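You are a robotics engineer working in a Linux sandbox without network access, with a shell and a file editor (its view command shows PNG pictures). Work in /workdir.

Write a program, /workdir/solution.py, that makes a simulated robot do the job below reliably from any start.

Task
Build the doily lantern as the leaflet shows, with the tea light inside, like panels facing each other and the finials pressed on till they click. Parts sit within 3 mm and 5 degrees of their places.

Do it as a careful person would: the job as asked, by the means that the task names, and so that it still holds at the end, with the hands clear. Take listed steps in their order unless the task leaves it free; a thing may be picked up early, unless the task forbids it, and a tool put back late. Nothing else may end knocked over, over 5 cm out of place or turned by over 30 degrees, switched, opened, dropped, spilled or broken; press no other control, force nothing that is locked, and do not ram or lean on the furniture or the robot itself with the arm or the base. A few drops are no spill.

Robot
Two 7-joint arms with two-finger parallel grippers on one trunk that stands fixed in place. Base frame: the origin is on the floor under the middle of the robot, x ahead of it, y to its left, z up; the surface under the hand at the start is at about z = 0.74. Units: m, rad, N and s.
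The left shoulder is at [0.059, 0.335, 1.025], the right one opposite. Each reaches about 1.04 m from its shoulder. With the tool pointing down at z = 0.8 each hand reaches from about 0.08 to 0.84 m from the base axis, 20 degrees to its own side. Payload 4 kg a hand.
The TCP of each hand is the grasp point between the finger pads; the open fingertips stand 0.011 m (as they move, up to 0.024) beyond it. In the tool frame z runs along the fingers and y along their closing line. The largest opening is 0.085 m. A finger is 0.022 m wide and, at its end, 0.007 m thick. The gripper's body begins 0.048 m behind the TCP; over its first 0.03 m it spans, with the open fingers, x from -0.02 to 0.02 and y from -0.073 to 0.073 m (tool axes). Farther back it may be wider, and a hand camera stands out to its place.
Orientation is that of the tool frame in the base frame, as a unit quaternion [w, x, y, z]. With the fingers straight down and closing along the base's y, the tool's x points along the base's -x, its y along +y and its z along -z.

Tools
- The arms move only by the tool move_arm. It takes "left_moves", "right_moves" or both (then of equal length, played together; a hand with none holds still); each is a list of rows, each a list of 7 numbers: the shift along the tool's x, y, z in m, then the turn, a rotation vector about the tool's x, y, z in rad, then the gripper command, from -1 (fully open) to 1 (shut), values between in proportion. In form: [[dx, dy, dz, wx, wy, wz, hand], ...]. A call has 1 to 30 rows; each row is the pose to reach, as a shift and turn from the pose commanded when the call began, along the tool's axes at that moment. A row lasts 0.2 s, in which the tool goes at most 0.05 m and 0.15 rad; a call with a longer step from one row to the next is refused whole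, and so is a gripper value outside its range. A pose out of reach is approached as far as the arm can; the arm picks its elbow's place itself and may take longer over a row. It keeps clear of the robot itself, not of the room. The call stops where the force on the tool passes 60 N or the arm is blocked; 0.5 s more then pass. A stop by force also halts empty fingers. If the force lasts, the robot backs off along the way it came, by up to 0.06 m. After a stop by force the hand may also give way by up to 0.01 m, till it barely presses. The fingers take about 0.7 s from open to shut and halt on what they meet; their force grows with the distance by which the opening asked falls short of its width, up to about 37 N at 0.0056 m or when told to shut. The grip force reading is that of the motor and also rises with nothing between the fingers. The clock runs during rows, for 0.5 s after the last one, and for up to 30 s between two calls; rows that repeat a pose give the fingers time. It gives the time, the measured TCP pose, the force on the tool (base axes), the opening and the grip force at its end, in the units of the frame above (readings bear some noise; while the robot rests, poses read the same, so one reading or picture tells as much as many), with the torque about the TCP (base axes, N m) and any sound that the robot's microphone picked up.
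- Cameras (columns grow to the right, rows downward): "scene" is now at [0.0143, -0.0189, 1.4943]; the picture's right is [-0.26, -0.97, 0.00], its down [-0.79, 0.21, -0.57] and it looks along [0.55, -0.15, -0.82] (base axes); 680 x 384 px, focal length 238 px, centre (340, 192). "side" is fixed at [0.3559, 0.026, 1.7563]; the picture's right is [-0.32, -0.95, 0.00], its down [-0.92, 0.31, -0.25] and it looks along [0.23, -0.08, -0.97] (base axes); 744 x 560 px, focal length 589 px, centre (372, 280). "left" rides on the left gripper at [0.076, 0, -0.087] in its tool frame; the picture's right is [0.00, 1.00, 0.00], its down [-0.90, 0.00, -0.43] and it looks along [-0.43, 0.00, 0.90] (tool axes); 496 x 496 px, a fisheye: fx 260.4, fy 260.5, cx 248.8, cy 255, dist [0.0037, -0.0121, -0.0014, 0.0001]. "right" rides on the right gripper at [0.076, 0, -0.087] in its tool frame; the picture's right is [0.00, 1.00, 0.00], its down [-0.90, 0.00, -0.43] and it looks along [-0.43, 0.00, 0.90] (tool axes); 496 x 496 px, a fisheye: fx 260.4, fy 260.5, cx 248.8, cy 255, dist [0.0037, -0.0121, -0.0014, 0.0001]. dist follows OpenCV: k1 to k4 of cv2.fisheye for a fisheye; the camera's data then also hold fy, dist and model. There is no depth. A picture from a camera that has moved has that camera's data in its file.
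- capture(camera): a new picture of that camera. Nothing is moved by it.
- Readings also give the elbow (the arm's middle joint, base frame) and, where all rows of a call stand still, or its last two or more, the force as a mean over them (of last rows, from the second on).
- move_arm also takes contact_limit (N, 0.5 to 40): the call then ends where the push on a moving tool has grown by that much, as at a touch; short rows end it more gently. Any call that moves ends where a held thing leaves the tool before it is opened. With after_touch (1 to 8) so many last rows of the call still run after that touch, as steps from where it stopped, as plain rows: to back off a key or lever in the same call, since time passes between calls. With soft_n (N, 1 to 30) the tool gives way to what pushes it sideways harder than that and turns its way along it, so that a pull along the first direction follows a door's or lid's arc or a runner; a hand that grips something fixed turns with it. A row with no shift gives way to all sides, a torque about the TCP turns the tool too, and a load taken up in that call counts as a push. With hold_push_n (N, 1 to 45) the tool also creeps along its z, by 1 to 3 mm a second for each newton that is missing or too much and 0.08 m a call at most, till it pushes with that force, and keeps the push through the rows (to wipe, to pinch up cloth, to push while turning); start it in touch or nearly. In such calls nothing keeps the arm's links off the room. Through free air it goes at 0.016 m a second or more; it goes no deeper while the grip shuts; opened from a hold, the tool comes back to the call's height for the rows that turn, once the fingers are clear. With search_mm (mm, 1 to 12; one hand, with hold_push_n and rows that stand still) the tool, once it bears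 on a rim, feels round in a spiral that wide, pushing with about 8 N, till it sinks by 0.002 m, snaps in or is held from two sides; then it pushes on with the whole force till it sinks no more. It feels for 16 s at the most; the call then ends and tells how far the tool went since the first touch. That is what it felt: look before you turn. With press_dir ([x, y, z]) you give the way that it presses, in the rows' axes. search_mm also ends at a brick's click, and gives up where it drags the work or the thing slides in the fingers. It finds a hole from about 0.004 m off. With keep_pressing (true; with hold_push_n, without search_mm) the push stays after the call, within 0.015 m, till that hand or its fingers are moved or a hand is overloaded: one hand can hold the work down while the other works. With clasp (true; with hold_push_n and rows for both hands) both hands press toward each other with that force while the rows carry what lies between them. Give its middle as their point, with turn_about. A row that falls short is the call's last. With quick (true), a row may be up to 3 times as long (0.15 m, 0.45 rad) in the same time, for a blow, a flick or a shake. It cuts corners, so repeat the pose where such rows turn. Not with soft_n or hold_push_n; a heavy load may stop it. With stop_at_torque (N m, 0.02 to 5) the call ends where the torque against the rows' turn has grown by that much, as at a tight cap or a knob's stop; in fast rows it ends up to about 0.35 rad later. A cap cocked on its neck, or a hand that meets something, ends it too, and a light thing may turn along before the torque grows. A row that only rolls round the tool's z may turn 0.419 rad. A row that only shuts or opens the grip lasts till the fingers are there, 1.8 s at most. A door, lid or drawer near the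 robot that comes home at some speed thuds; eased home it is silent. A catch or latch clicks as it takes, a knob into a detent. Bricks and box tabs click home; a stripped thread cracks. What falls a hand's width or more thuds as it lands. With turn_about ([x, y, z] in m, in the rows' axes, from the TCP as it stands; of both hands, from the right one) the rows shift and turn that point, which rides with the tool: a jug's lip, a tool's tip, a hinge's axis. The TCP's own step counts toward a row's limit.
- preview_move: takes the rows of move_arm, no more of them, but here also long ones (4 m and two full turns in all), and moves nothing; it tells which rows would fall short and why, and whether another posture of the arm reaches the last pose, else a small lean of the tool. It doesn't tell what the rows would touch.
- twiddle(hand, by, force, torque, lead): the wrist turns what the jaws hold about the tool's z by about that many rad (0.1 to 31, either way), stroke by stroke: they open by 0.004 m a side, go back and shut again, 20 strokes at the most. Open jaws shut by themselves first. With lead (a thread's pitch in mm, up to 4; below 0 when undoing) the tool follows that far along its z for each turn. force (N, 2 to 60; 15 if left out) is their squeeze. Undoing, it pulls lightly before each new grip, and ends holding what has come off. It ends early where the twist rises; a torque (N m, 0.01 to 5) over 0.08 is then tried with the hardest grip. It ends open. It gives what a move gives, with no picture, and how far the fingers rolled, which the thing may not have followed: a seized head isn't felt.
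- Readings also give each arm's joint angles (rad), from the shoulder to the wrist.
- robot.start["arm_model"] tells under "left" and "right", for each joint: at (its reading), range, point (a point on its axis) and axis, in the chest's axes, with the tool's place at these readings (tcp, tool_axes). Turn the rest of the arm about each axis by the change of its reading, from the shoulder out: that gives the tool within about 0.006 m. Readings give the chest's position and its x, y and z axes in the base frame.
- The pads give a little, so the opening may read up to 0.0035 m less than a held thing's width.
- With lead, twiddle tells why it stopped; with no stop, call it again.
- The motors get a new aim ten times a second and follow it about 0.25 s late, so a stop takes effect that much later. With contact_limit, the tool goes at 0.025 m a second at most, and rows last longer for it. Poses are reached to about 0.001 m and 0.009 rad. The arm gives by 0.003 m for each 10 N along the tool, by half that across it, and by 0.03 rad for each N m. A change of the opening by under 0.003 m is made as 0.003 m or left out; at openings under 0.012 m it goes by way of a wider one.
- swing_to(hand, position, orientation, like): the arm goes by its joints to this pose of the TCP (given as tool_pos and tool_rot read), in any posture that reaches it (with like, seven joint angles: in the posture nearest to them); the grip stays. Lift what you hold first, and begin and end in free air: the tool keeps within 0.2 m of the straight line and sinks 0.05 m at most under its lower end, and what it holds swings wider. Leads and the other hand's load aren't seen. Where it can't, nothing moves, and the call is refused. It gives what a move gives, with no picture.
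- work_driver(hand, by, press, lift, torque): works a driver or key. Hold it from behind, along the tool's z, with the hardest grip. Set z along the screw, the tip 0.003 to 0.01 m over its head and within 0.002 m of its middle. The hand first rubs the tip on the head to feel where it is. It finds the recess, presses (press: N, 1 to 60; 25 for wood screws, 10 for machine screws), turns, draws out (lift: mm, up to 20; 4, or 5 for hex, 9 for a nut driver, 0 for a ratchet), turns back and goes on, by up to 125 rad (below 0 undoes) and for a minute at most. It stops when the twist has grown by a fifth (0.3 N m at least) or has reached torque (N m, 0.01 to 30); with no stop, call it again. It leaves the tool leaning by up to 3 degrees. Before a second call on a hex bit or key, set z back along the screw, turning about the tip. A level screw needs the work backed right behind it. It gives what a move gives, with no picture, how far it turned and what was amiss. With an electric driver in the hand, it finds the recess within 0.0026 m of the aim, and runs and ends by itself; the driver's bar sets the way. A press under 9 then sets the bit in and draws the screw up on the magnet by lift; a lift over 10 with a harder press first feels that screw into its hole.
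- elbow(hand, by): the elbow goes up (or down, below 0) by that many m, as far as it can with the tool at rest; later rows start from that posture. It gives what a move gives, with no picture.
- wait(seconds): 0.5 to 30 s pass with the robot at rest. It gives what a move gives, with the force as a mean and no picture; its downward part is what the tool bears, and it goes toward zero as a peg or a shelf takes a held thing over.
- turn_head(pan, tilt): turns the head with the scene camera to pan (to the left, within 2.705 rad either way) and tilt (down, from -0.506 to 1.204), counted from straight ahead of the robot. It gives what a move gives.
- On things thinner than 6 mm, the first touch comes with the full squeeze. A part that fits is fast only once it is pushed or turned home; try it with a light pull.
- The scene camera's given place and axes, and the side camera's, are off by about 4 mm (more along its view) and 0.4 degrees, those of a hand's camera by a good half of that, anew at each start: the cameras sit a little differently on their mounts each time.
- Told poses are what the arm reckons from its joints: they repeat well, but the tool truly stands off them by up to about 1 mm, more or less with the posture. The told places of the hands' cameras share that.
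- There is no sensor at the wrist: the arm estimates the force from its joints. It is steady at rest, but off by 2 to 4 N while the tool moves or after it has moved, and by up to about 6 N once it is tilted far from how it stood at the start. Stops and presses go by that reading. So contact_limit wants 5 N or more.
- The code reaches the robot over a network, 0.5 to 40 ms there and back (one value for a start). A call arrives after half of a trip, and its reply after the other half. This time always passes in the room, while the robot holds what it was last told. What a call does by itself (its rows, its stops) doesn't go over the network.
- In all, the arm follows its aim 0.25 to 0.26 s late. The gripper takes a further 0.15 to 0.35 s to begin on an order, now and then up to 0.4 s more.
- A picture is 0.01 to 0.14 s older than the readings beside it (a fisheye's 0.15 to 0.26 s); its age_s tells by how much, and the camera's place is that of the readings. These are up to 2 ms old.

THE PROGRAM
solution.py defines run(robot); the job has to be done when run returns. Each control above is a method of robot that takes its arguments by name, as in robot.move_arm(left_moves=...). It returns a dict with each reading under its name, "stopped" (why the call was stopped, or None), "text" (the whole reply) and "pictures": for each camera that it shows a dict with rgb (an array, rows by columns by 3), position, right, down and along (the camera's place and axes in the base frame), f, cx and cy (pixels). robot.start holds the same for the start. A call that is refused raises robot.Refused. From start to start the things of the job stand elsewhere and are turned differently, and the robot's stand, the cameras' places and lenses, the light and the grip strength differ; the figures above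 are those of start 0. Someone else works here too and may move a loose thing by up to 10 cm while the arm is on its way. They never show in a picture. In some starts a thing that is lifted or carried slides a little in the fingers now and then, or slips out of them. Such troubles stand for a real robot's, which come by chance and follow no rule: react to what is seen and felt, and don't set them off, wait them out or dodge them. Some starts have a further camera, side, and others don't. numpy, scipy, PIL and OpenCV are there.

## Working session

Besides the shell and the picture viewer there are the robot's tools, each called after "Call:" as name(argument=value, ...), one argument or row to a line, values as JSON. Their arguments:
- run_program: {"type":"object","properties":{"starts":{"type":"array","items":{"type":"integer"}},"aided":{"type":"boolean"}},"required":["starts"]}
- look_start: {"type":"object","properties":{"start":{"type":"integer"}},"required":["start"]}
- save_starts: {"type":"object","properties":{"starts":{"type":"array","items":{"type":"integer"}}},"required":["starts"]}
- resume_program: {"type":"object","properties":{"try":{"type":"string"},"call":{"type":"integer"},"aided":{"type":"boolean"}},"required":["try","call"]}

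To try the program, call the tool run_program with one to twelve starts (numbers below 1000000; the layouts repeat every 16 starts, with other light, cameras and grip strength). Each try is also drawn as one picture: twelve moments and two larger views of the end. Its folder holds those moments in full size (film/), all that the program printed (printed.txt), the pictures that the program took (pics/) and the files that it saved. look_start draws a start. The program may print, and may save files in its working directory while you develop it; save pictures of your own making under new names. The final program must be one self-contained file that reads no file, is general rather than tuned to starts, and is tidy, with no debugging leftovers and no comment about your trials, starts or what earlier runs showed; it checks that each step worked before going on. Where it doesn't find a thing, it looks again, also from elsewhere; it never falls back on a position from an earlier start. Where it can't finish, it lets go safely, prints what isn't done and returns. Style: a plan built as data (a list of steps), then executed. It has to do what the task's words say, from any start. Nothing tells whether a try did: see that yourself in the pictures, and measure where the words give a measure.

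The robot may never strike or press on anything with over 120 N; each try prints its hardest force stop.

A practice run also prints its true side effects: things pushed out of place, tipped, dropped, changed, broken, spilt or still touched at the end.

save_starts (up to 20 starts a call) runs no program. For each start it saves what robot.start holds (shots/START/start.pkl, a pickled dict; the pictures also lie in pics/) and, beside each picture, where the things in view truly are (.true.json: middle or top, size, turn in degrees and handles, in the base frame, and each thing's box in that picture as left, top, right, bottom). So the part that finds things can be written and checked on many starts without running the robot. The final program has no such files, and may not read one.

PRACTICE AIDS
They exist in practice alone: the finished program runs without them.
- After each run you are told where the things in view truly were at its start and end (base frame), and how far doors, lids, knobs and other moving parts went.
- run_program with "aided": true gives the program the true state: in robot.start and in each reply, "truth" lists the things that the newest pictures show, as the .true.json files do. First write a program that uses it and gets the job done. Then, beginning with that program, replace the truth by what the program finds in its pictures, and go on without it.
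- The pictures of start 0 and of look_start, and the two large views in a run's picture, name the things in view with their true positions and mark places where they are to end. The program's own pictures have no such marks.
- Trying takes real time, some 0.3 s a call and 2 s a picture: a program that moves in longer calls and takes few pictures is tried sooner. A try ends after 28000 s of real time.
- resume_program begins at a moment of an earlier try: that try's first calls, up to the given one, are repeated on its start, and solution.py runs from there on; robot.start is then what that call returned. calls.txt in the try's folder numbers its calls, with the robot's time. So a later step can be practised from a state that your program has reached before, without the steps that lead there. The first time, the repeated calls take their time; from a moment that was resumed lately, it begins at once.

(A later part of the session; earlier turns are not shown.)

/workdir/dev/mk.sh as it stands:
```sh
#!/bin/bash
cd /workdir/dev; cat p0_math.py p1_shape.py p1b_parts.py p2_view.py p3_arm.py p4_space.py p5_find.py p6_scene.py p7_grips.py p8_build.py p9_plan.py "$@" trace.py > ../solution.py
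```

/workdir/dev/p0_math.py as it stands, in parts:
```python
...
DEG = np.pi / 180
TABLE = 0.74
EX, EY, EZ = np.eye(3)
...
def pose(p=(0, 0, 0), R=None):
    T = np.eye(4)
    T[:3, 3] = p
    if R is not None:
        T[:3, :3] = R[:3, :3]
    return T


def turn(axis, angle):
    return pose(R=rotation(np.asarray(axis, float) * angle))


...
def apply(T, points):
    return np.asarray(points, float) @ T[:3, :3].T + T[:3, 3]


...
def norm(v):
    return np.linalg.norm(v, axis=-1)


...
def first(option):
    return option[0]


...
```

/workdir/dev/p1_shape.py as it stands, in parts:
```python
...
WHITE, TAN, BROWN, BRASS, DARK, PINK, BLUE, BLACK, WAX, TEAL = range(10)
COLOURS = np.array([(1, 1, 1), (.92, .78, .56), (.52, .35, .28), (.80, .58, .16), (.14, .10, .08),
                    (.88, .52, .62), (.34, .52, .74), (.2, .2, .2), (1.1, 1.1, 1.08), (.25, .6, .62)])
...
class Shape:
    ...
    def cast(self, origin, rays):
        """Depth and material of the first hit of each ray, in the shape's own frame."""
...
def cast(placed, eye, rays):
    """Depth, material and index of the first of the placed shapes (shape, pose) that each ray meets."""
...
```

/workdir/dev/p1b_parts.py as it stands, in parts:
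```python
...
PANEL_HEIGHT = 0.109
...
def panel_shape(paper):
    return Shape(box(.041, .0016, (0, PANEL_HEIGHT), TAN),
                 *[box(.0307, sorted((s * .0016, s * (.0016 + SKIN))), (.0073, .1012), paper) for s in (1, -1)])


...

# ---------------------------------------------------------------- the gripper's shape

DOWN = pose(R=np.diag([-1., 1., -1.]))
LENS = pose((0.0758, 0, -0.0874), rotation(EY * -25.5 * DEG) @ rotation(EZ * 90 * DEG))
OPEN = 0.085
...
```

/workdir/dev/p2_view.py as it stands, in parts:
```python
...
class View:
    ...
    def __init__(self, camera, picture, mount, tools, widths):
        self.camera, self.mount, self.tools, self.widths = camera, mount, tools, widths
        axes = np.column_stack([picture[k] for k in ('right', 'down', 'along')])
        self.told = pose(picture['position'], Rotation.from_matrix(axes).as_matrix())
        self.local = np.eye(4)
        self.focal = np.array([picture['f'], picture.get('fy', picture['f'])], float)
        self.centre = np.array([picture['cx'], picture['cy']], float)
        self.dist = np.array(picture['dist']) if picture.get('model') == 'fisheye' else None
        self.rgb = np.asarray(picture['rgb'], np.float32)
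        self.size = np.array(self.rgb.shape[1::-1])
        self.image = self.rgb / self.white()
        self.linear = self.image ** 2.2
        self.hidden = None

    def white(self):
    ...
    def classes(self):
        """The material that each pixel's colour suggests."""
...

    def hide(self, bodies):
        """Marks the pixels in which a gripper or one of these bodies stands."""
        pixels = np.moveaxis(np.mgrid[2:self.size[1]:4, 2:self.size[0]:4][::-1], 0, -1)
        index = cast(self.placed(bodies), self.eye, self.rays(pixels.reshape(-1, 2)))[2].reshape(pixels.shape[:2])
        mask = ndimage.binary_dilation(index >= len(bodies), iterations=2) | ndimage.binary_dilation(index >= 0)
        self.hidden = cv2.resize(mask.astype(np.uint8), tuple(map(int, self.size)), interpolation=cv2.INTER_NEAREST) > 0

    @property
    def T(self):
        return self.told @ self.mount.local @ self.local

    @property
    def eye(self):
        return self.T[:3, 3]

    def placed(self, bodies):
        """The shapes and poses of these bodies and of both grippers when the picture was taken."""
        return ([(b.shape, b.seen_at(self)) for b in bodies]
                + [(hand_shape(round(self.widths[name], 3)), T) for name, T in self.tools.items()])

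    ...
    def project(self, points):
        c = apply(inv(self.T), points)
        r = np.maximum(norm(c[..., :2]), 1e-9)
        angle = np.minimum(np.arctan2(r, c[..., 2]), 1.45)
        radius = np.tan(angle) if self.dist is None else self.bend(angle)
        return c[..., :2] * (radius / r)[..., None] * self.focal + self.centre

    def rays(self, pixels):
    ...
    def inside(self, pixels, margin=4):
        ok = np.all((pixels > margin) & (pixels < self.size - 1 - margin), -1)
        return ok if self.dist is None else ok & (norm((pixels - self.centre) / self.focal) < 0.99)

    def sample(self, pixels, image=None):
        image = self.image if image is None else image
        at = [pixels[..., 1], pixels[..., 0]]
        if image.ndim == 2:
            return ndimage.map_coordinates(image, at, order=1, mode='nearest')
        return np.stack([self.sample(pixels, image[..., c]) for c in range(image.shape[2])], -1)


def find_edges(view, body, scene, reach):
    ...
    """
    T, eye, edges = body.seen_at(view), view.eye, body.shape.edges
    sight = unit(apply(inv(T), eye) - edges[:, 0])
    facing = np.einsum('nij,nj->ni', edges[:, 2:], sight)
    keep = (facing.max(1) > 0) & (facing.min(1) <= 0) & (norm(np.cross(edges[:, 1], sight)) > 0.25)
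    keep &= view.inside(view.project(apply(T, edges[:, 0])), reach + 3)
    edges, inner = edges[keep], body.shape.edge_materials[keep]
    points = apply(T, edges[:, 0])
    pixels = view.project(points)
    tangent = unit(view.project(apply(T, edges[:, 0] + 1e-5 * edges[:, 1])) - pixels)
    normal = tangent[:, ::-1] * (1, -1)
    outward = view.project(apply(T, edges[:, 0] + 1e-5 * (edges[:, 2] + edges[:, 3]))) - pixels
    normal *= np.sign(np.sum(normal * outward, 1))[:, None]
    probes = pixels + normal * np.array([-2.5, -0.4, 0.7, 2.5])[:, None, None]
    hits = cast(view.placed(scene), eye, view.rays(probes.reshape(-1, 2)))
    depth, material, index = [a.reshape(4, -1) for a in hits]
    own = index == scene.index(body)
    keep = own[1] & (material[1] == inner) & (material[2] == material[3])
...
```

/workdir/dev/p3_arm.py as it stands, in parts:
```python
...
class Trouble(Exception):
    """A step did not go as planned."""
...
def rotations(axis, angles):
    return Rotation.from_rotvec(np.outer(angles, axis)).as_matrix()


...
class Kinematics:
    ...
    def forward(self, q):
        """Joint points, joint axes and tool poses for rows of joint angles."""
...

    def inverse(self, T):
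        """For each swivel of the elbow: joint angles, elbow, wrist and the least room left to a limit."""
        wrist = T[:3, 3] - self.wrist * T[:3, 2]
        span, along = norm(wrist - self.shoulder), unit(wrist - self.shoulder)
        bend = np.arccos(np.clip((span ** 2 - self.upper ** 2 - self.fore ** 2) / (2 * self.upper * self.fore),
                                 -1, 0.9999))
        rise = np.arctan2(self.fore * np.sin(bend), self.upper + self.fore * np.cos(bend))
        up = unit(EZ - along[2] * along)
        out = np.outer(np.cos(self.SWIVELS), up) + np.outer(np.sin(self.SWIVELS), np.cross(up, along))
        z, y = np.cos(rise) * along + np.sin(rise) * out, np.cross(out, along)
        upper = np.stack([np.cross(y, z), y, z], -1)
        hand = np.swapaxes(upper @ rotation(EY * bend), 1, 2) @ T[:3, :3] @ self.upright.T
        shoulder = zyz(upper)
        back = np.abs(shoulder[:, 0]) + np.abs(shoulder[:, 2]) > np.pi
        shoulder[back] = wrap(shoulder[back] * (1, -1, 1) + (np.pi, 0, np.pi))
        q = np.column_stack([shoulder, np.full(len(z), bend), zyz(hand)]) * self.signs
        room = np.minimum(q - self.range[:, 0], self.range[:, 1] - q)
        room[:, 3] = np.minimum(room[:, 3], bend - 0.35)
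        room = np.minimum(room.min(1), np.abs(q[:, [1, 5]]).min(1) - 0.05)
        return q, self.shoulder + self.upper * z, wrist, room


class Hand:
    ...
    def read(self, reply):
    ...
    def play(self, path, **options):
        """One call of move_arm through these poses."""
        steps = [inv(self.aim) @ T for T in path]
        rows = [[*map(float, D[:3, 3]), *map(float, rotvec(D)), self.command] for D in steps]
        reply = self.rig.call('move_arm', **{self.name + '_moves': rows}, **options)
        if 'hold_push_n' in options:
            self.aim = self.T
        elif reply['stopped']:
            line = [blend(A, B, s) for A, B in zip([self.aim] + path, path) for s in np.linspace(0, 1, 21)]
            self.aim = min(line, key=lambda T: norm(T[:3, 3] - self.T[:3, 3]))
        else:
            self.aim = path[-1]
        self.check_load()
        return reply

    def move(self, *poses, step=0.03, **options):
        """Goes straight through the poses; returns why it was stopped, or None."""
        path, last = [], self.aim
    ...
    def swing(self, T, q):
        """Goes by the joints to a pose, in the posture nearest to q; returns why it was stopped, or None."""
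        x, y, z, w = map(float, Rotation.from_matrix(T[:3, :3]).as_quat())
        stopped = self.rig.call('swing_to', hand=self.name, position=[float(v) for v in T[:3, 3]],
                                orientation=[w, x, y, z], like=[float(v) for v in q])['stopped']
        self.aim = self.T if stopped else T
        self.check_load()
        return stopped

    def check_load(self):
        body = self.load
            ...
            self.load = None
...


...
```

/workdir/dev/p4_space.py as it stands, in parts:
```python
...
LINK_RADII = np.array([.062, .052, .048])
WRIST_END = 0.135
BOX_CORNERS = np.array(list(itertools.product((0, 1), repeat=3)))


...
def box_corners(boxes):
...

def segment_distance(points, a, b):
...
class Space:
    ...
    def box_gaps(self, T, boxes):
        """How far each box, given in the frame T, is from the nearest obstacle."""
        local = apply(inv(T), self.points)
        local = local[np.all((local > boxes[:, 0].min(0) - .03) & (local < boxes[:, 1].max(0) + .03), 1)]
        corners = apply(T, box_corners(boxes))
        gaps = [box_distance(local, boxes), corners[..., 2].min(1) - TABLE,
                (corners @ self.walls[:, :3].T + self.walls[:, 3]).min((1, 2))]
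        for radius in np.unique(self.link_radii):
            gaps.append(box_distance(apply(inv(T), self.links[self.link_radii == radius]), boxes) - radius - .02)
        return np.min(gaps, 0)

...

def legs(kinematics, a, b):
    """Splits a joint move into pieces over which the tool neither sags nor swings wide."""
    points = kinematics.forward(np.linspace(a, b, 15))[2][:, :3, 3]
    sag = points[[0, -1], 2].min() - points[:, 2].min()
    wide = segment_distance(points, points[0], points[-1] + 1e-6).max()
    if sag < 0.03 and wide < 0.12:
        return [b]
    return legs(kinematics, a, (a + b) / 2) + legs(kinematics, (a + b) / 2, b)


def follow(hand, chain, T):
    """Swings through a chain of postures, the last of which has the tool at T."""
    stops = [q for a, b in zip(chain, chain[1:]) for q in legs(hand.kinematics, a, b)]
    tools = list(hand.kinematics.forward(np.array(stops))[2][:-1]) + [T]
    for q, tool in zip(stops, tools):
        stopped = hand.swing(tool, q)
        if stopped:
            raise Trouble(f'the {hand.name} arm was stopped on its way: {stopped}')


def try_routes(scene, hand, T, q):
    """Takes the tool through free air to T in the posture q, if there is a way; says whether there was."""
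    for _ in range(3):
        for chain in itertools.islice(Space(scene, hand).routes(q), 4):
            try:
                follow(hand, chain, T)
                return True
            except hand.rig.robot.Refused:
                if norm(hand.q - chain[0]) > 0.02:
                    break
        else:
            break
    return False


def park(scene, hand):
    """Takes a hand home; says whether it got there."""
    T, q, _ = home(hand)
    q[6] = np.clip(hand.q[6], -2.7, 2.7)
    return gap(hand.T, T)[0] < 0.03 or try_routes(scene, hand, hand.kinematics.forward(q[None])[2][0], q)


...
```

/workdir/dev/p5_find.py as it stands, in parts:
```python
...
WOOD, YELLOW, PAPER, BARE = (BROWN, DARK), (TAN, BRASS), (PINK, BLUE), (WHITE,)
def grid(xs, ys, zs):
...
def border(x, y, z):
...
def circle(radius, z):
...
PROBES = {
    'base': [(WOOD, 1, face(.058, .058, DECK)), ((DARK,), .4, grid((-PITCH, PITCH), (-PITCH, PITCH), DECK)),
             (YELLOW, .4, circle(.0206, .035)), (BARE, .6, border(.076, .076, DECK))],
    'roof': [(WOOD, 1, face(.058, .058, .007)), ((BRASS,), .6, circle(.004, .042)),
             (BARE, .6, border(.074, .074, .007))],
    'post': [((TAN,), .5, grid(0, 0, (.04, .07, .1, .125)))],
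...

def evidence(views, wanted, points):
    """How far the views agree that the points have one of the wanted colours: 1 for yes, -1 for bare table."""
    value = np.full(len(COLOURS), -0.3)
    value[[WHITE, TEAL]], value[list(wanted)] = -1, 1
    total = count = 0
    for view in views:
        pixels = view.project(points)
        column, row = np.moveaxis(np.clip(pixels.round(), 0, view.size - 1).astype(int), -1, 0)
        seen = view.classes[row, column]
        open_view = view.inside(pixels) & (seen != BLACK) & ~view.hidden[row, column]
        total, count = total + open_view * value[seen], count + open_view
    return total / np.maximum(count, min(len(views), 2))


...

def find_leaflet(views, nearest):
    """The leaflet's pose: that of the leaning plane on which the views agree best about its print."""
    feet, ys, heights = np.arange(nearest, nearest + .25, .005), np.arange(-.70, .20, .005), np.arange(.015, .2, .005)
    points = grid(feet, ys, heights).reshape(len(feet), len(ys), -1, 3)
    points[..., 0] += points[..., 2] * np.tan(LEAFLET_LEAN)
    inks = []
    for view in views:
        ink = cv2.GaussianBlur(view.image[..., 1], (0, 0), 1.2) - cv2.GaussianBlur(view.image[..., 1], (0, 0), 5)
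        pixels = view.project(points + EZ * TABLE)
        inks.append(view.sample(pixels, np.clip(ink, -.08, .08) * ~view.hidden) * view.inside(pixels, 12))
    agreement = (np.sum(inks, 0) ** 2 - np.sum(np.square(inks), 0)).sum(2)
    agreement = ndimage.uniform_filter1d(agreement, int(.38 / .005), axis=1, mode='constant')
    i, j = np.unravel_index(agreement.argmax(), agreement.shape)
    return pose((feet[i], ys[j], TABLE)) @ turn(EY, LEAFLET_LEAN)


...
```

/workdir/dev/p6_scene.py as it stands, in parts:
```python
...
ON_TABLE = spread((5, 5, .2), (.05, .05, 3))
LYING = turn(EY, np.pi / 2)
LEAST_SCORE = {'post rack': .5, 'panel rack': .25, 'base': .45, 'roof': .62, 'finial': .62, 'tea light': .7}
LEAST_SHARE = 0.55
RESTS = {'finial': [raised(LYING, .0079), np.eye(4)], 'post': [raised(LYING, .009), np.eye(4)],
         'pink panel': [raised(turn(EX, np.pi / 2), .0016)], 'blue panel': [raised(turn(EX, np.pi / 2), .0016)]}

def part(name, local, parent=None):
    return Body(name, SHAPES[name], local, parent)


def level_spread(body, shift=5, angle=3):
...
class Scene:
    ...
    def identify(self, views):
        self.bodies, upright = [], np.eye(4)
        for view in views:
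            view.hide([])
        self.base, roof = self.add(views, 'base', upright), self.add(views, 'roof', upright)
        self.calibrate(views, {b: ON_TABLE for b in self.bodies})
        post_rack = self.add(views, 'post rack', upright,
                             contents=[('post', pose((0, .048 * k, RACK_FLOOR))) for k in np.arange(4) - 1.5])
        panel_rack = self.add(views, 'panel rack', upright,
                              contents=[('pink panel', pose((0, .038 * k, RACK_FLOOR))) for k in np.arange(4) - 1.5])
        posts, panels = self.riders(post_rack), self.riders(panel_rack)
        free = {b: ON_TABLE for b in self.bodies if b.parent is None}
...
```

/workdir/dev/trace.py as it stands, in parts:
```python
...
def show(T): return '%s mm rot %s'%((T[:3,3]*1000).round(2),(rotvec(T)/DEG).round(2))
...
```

View /tmp/a.png

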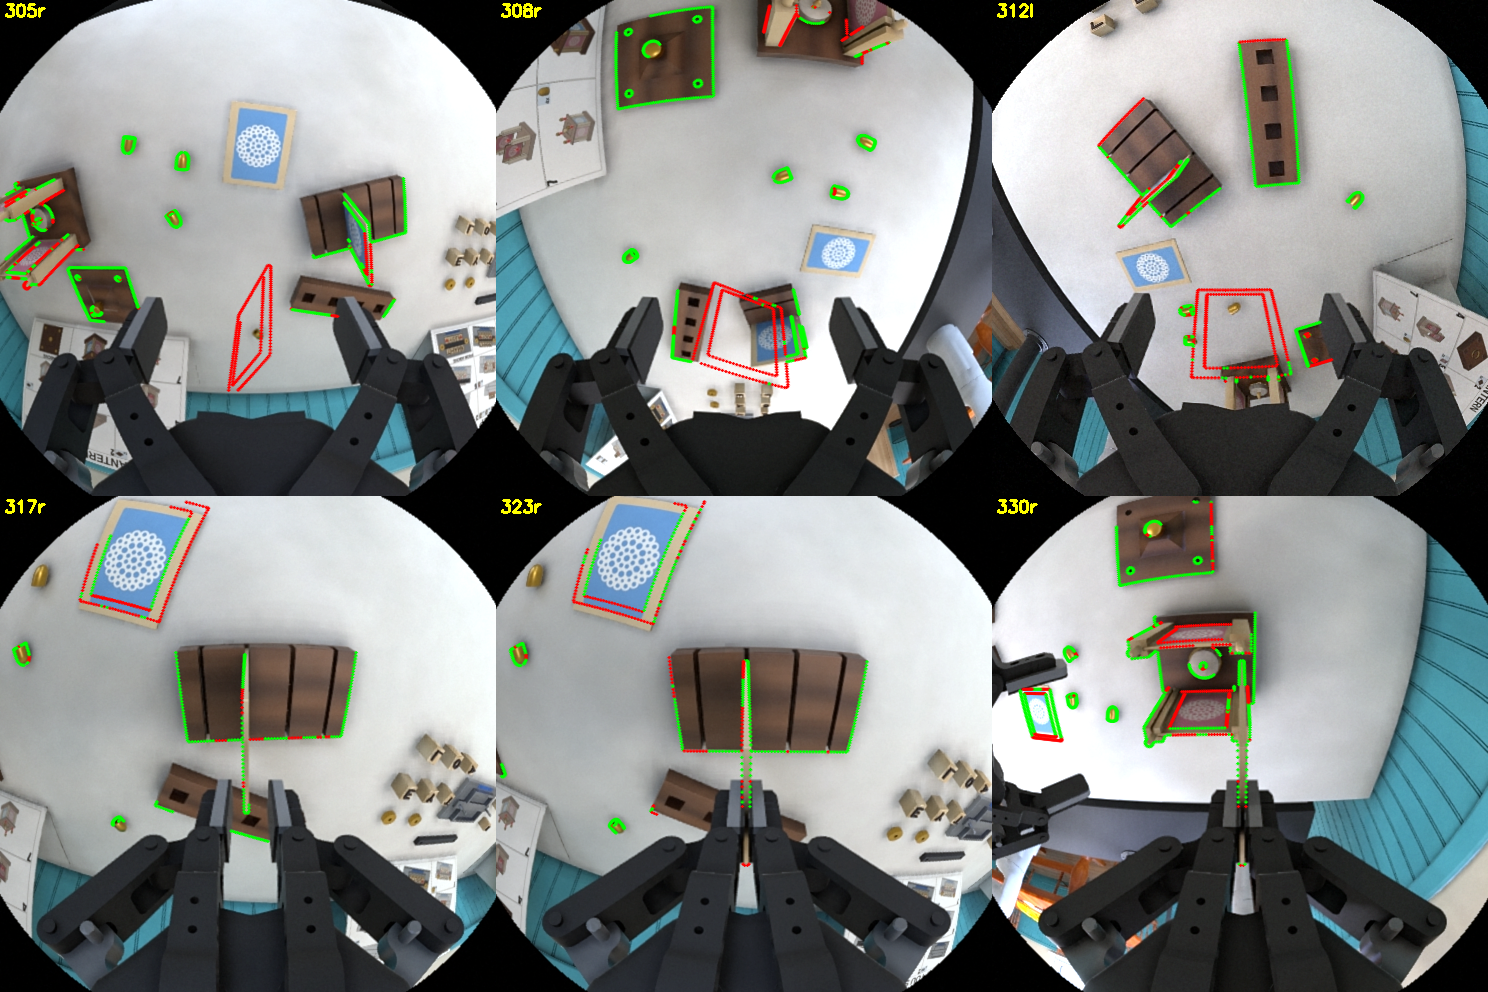

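```bash
cd /workdir/dev; rm -rf bak; mkdir bak; cp p*.py trace.py bak/
python - <<'EOF'
import re
def sub(f,a,b,n=1):
    s=open(f).read(); assert s.count(a)>=1,(f,a); assert n!=1 or s.count(a)==1,(f,a,s.count(a)); open(f,'w').write(s.replace(a,b))
def between(f,a,b,new):
    s=open(f).read(); i=s.index(a); j=s.index(b,i) if b else len(s); open(f,'w').write(s[:i]+new+s[j:])
open('ed.py','w').write('''
def sub(f,a,b,n=1):
    s=open(f).read(); assert s.count(a)>=1,(f,a); assert n!=1 or s.count(a)==1,(f,a,s.count(a)); open(f,'w').write(s.replace(a,b))
def between(f,a,b,new):
    s=open(f).read(); i=s.index(a); j=s.index(b,i) if b else len(s); open(f,'w').write(s[:i]+new+s[j:])
''')
sub('p1b_parts.py','(.0073, .1012)','(.0075, .1015)')
# --- view
sub('p2_view.py','        self.hidden = None\n','        self.nearest = self.known = None\n')
between('p2_view.py','    def hide(self, bodies):','    @property\n    def T(self):','''    def allow_for(self, bodies):
        """Notes, on a coarse grid, how near the grippers and these bodies come and which materials they show."""
        pixels = np.moveaxis(np.mgrid[2:self.size[1] + 2:4, 2:self.size[0] + 2:4][::-1], 0, -1)
        hits = cast(self.placed(bodies), self.eye, self.rays(pixels.reshape(-1, 2)))
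        depth, material, index = [a.reshape(pixels.shape[:2]) for a in hits]
        depth[ndimage.binary_dilation(index >= len(bodies))] = 0
        self.nearest = ndimage.minimum_filter(depth, 3)
        self.known = np.array([ndimage.binary_dilation((index >= 0) & ((material == m) | (m == WHITE)))
                               for m in range(len(COLOURS))])

    def probe(self, points, wanted):
        """The material seen at each point, and whether that can tell if a wanted one is there."""
        pixels = self.project(points)
        column, row = np.moveaxis(np.clip(pixels.round(), 0, self.size - 1).astype(int), -1, 0)
        seen, cell = self.classes[row, column], (row // 4, column // 4)
        masked = (self.nearest[cell] < norm(points - self.eye) - .015) | self.known[list(wanted)].any(0)[cell]
        return seen, self.inside(pixels) & (seen != BLACK) & ~masked

''')
# --- find
between('p5_find.py','        pixels = view.project(points)\n        column, row = np.moveaxis(np.clip(pixels.round()','    return total / np.maximum(count','''        seen, telling = view.probe(points, wanted)
        total, count = total + telling * value[seen], count + telling
''')
sub('p5_find.py','''        inks.append(view.sample(pixels, np.clip(ink, -.08, .08) * ~view.hidden) * view.inside(pixels, 12))''',
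'''        open_view = view.inside(pixels, 12) & (view.sample((pixels - 2) / 4, np.isinf(view.nearest) * 1.0) > .5)
        inks.append(view.sample(pixels, np.clip(ink, -.08, .08)) * open_view)''')
sub('p5_find.py','''def evidence(views''','''def lone_panel_probes(paper):
    rim, outside = [border(.036 + d, .0508 + d, 0)[::2, (0, 2, 1)] + EZ * PANEL_HEIGHT / 2 for d in (0, .011)]
    return [((paper,), 1, grid((-.026, -.012, .012, .026), 0, (.012, .02, .089, .097))), ((TAN,), 1, rim),
            (BARE, .4, outside)]


LONE_PROBES = {
    'post': [((TAN,), 1, grid((-.005, .005), (-.005, .005), np.linspace(.004, .126, 6))),
             ((TAN,), .1, grid(0, 0, (.136, .144))), (BARE, .15, grid(0, 0, (-.012, .16)))],
    'pink panel': lone_panel_probes(PINK),
    'blue panel': lone_panel_probes(BLUE),
    'roof': [(WOOD, 1, grid(np.linspace(-.06, .06, 5), np.linspace(-.06, .06, 5), .004)),
             ((BRASS,), .3, circle(.004, .042)), (BARE, .5, border(.074, .074, .004)[::3])],
    'finial': PROBES['finial'],
}


def evidence(views''')
sub('p5_find.py',''']),
}


def lone''','') if 0 else None
sub('p5_find.py','''def find_leaflet(''','''def tumble(views, body, area):
    """Poses in any attitude and at any height at which a part matches the views' colours, the best first."""
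    probes, shape, random = LONE_PROBES[body.name], body.shape, np.random.default_rng(0)
    corners = box_corners(shape.boxes).reshape(-1, 3)

    def spread_out(R, p, points):
        return np.einsum('nij,kj->nki', R, points - shape.middle) + p[:, None]

    def score(R, p):
        sunk = np.maximum(TABLE - spread_out(R, p, corners)[..., 2].min(1) - .002, 0)
        return (sum(weight * evidence(views, wanted, spread_out(R, p, points)).mean(1) for wanted, weight, points in probes)
                / sum(weight for _, weight, _ in probes) - 20 * sunk)

    wanted, _, points = probes[0]
    cells = np.mgrid[area[0][0]:area[1][0]:.006, area[0][1]:area[1][1]:.006, TABLE + .003:TABLE + .19:.006]
    cells = cells.reshape(3, -1).T
    cells = cells[evidence(views, wanted, cells) > .6]
    if not len(cells):
        return []
    count, keep = 6000, 30
    R = rotations(EZ, random.uniform(0, 2 * np.pi, count)) @ RESTS.get(body.name, [np.eye(4)])[0][:3, :3]
    R[::2] = Rotation.random(count // 2, 0).as_matrix()
    p = random.choice(cells, count) - np.einsum('nij,nj->ni', R, random.choice(points, count) - shape.middle)
    best = np.argsort(-score(R, p))[:keep]
    R, p = R[best], p[best]
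    for size in np.geomspace(1, .08, 18):
        steps = random.normal(size=(2, keep * 24, 3)) * np.tile(np.linspace(0, size, 24), keep)[:, None]
        R = Rotation.from_rotvec(steps[0] * 15 * DEG).as_matrix() @ np.repeat(R, 24, 0)
        p = np.repeat(p, 24, 0) + steps[1] * .15 * shape.radius
        scores = score(R, p)
        best = scores.reshape(keep, 24).argmax(1) + 24 * np.arange(keep)
        R, p, scores = R[best], p[best], scores[best]
    found = []
    for i in np.argsort(-scores):
        if all(norm(apply(T, shape.middle) - p[i]) > .012 for _, T in found):
            found.append((scores[i], pose(p[i], R[i]) @ pose(-shape.middle)))
    return found


def find_leaflet(''')
s=open('p6_scene.py').read()
i=s.index('RESTS = {'); j=s.index('\n\n\ndef part(')
rests=s[i:j]; s=s[:i].rstrip('\n')+s[j:]; s=s.replace("LYING = turn(EY, np.pi / 2)\n","").replace('view.hide(','view.allow_for('); open('p6_scene.py','w').write(s)
sub('p1b_parts.py','''

# ---------------------------------------------------------------- the gripper's shape''','''LYING = turn(EY, np.pi / 2)
'''+rests+'''


# ---------------------------------------------------------------- the gripper's shape''')
# --- arm / space
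sub('p3_arm.py','''    def inverse(self, T):''','''    def tool_at(self, q):
        return self.forward(q[None])[2][0]

    def inverse(self, T):''')
sub('p4_space.py','''corners[..., 2].min(1) - TABLE,
''','''corners[..., 2].min(1) - TABLE, corners[..., 0].min(1) - TRUNK,
''')
sub('p4_space.py','WRIST_END = 0.135\n','WRIST_END = 0.135\nTRUNK = 0.16\n')
between('p4_space.py','def legs(','def try_routes(','''def follow(hand, a, b, T, splits=5):
    """Swings from the posture a to b, where the tool is at T; in halves if it would sag, swing wide or is refused."""
    points = hand.kinematics.forward(np.linspace(a, b, 15))[2][:, :3, 3]
    sag = points[[0, -1], 2].min() - points[:, 2].min()
    wide = segment_distance(points, points[0], points[-1] + 1e-6).max()
    if sag < 0.03 and wide < 0.12:
        try:
            return hand.swing(T, b)
        except hand.rig.robot.Refused:
            if splits <= 0:
                raise
    middle = (a + b) / 2
    follow(hand, a, middle, hand.kinematics.tool_at(middle), splits - 1)
    follow(hand, middle, b, T, splits - 1)


''')
sub('p4_space.py','''                follow(hand, chain, T)
''','''                for a, b in zip(chain, chain[1:]):
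                    follow(hand, a, b, T if b is q else hand.kinematics.tool_at(b))
''')
sub('p4_space.py','hand.kinematics.forward(q[None])[2][0], q)','hand.kinematics.tool_at(q), q)')
sub('p3_arm.py','''in the posture nearest to q; returns why it was stopped, or None."""''','''in the posture nearest to q."""''')
sub('p3_arm.py','''        self.check_load()
        return stopped

    def check''','''        self.check_load()
        if stopped:
            raise Trouble(f'the {self.name} arm was stopped on its way: {stopped}')

    def check''')
EOF
sed -n 20,50p p5_find.py; grep -n "hidden" *.py | grep -v old_
```

```text
    return np.array([(radius * np.cos(a), radius * np.sin(a), z) for a in np.arange(8) * np.pi / 4])


PANEL_PROBES = [(PAPER + (TAN,), .3, grid((-.025, 0, .025), 0, (.05, .09))),
                (PAPER, .2, grid((-.025, .025), 0, (.05, .09))),
                ((TAN,), .2, grid((-.036, .036), 0, (.05, .09)))]
PROBES = {
    'base': [(WOOD, 1, face(.058, .058, DECK)), ((DARK,), .4, grid((-PITCH, PITCH), (-PITCH, PITCH), DECK)),
             (YELLOW, .4, circle(.0206, .035)), (BARE, .6, border(.076, .076, DECK))],
    'roof': [(WOOD, 1, face(.058, .058, .007)), ((BRASS,), .6, circle(.004, .042)),
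             (BARE, .6, border(.074, .074, .007))],
    'post': [((TAN,), .5, grid(0, 0, (.04, .07, .1, .125)))],
    'pink panel': PANEL_PROBES,
    'blue panel': PANEL_PROBES,
    'post rack': [(WOOD, .6, face(.022, .087, .02)), (BARE, .3, border(.040, .105, .02))],
    'panel rack': [(WOOD, .6, face(.04, .071, .0185)), (BARE, .3, border(.057, .089, .0185))],
    'finial': [((BRASS,), 1, grid(0, 0, (.006, .010, .014))), (YELLOW, .5, grid(0, 0, (.002, .019)))],
    'tea light': [(YELLOW, 1, grid(0, 0, (.024, .028))), (BARE, 1, circle(.016, .017))],
}


def lone_panel_probes(paper):
    rim, outside = [border(.036 + d, .0508 + d, 0)[::2, (0, 2, 1)] + EZ * PANEL_HEIGHT / 2 for d in (0, .011)]
    return [((paper,), 1, grid((-.026, -.012, .012, .026), 0, (.012, .02, .089, .097))), ((TAN,), 1, rim),
            (BARE, .4, outside)]


LONE_PROBES = {
    'post': [((TAN,), 1, grid((-.005, .005), (-.005, .005), np.linspace(.004, .126, 6))),
             ((TAN,), .1, grid(0, 0, (.136, .144))), (BARE, .15, grid(0, 0, (-.012, .16)))],
    'pink panel': lone_panel_probes(PINK),
trace.py:31:                if k in('image','linear','classes','hidden'): del d[k]
```

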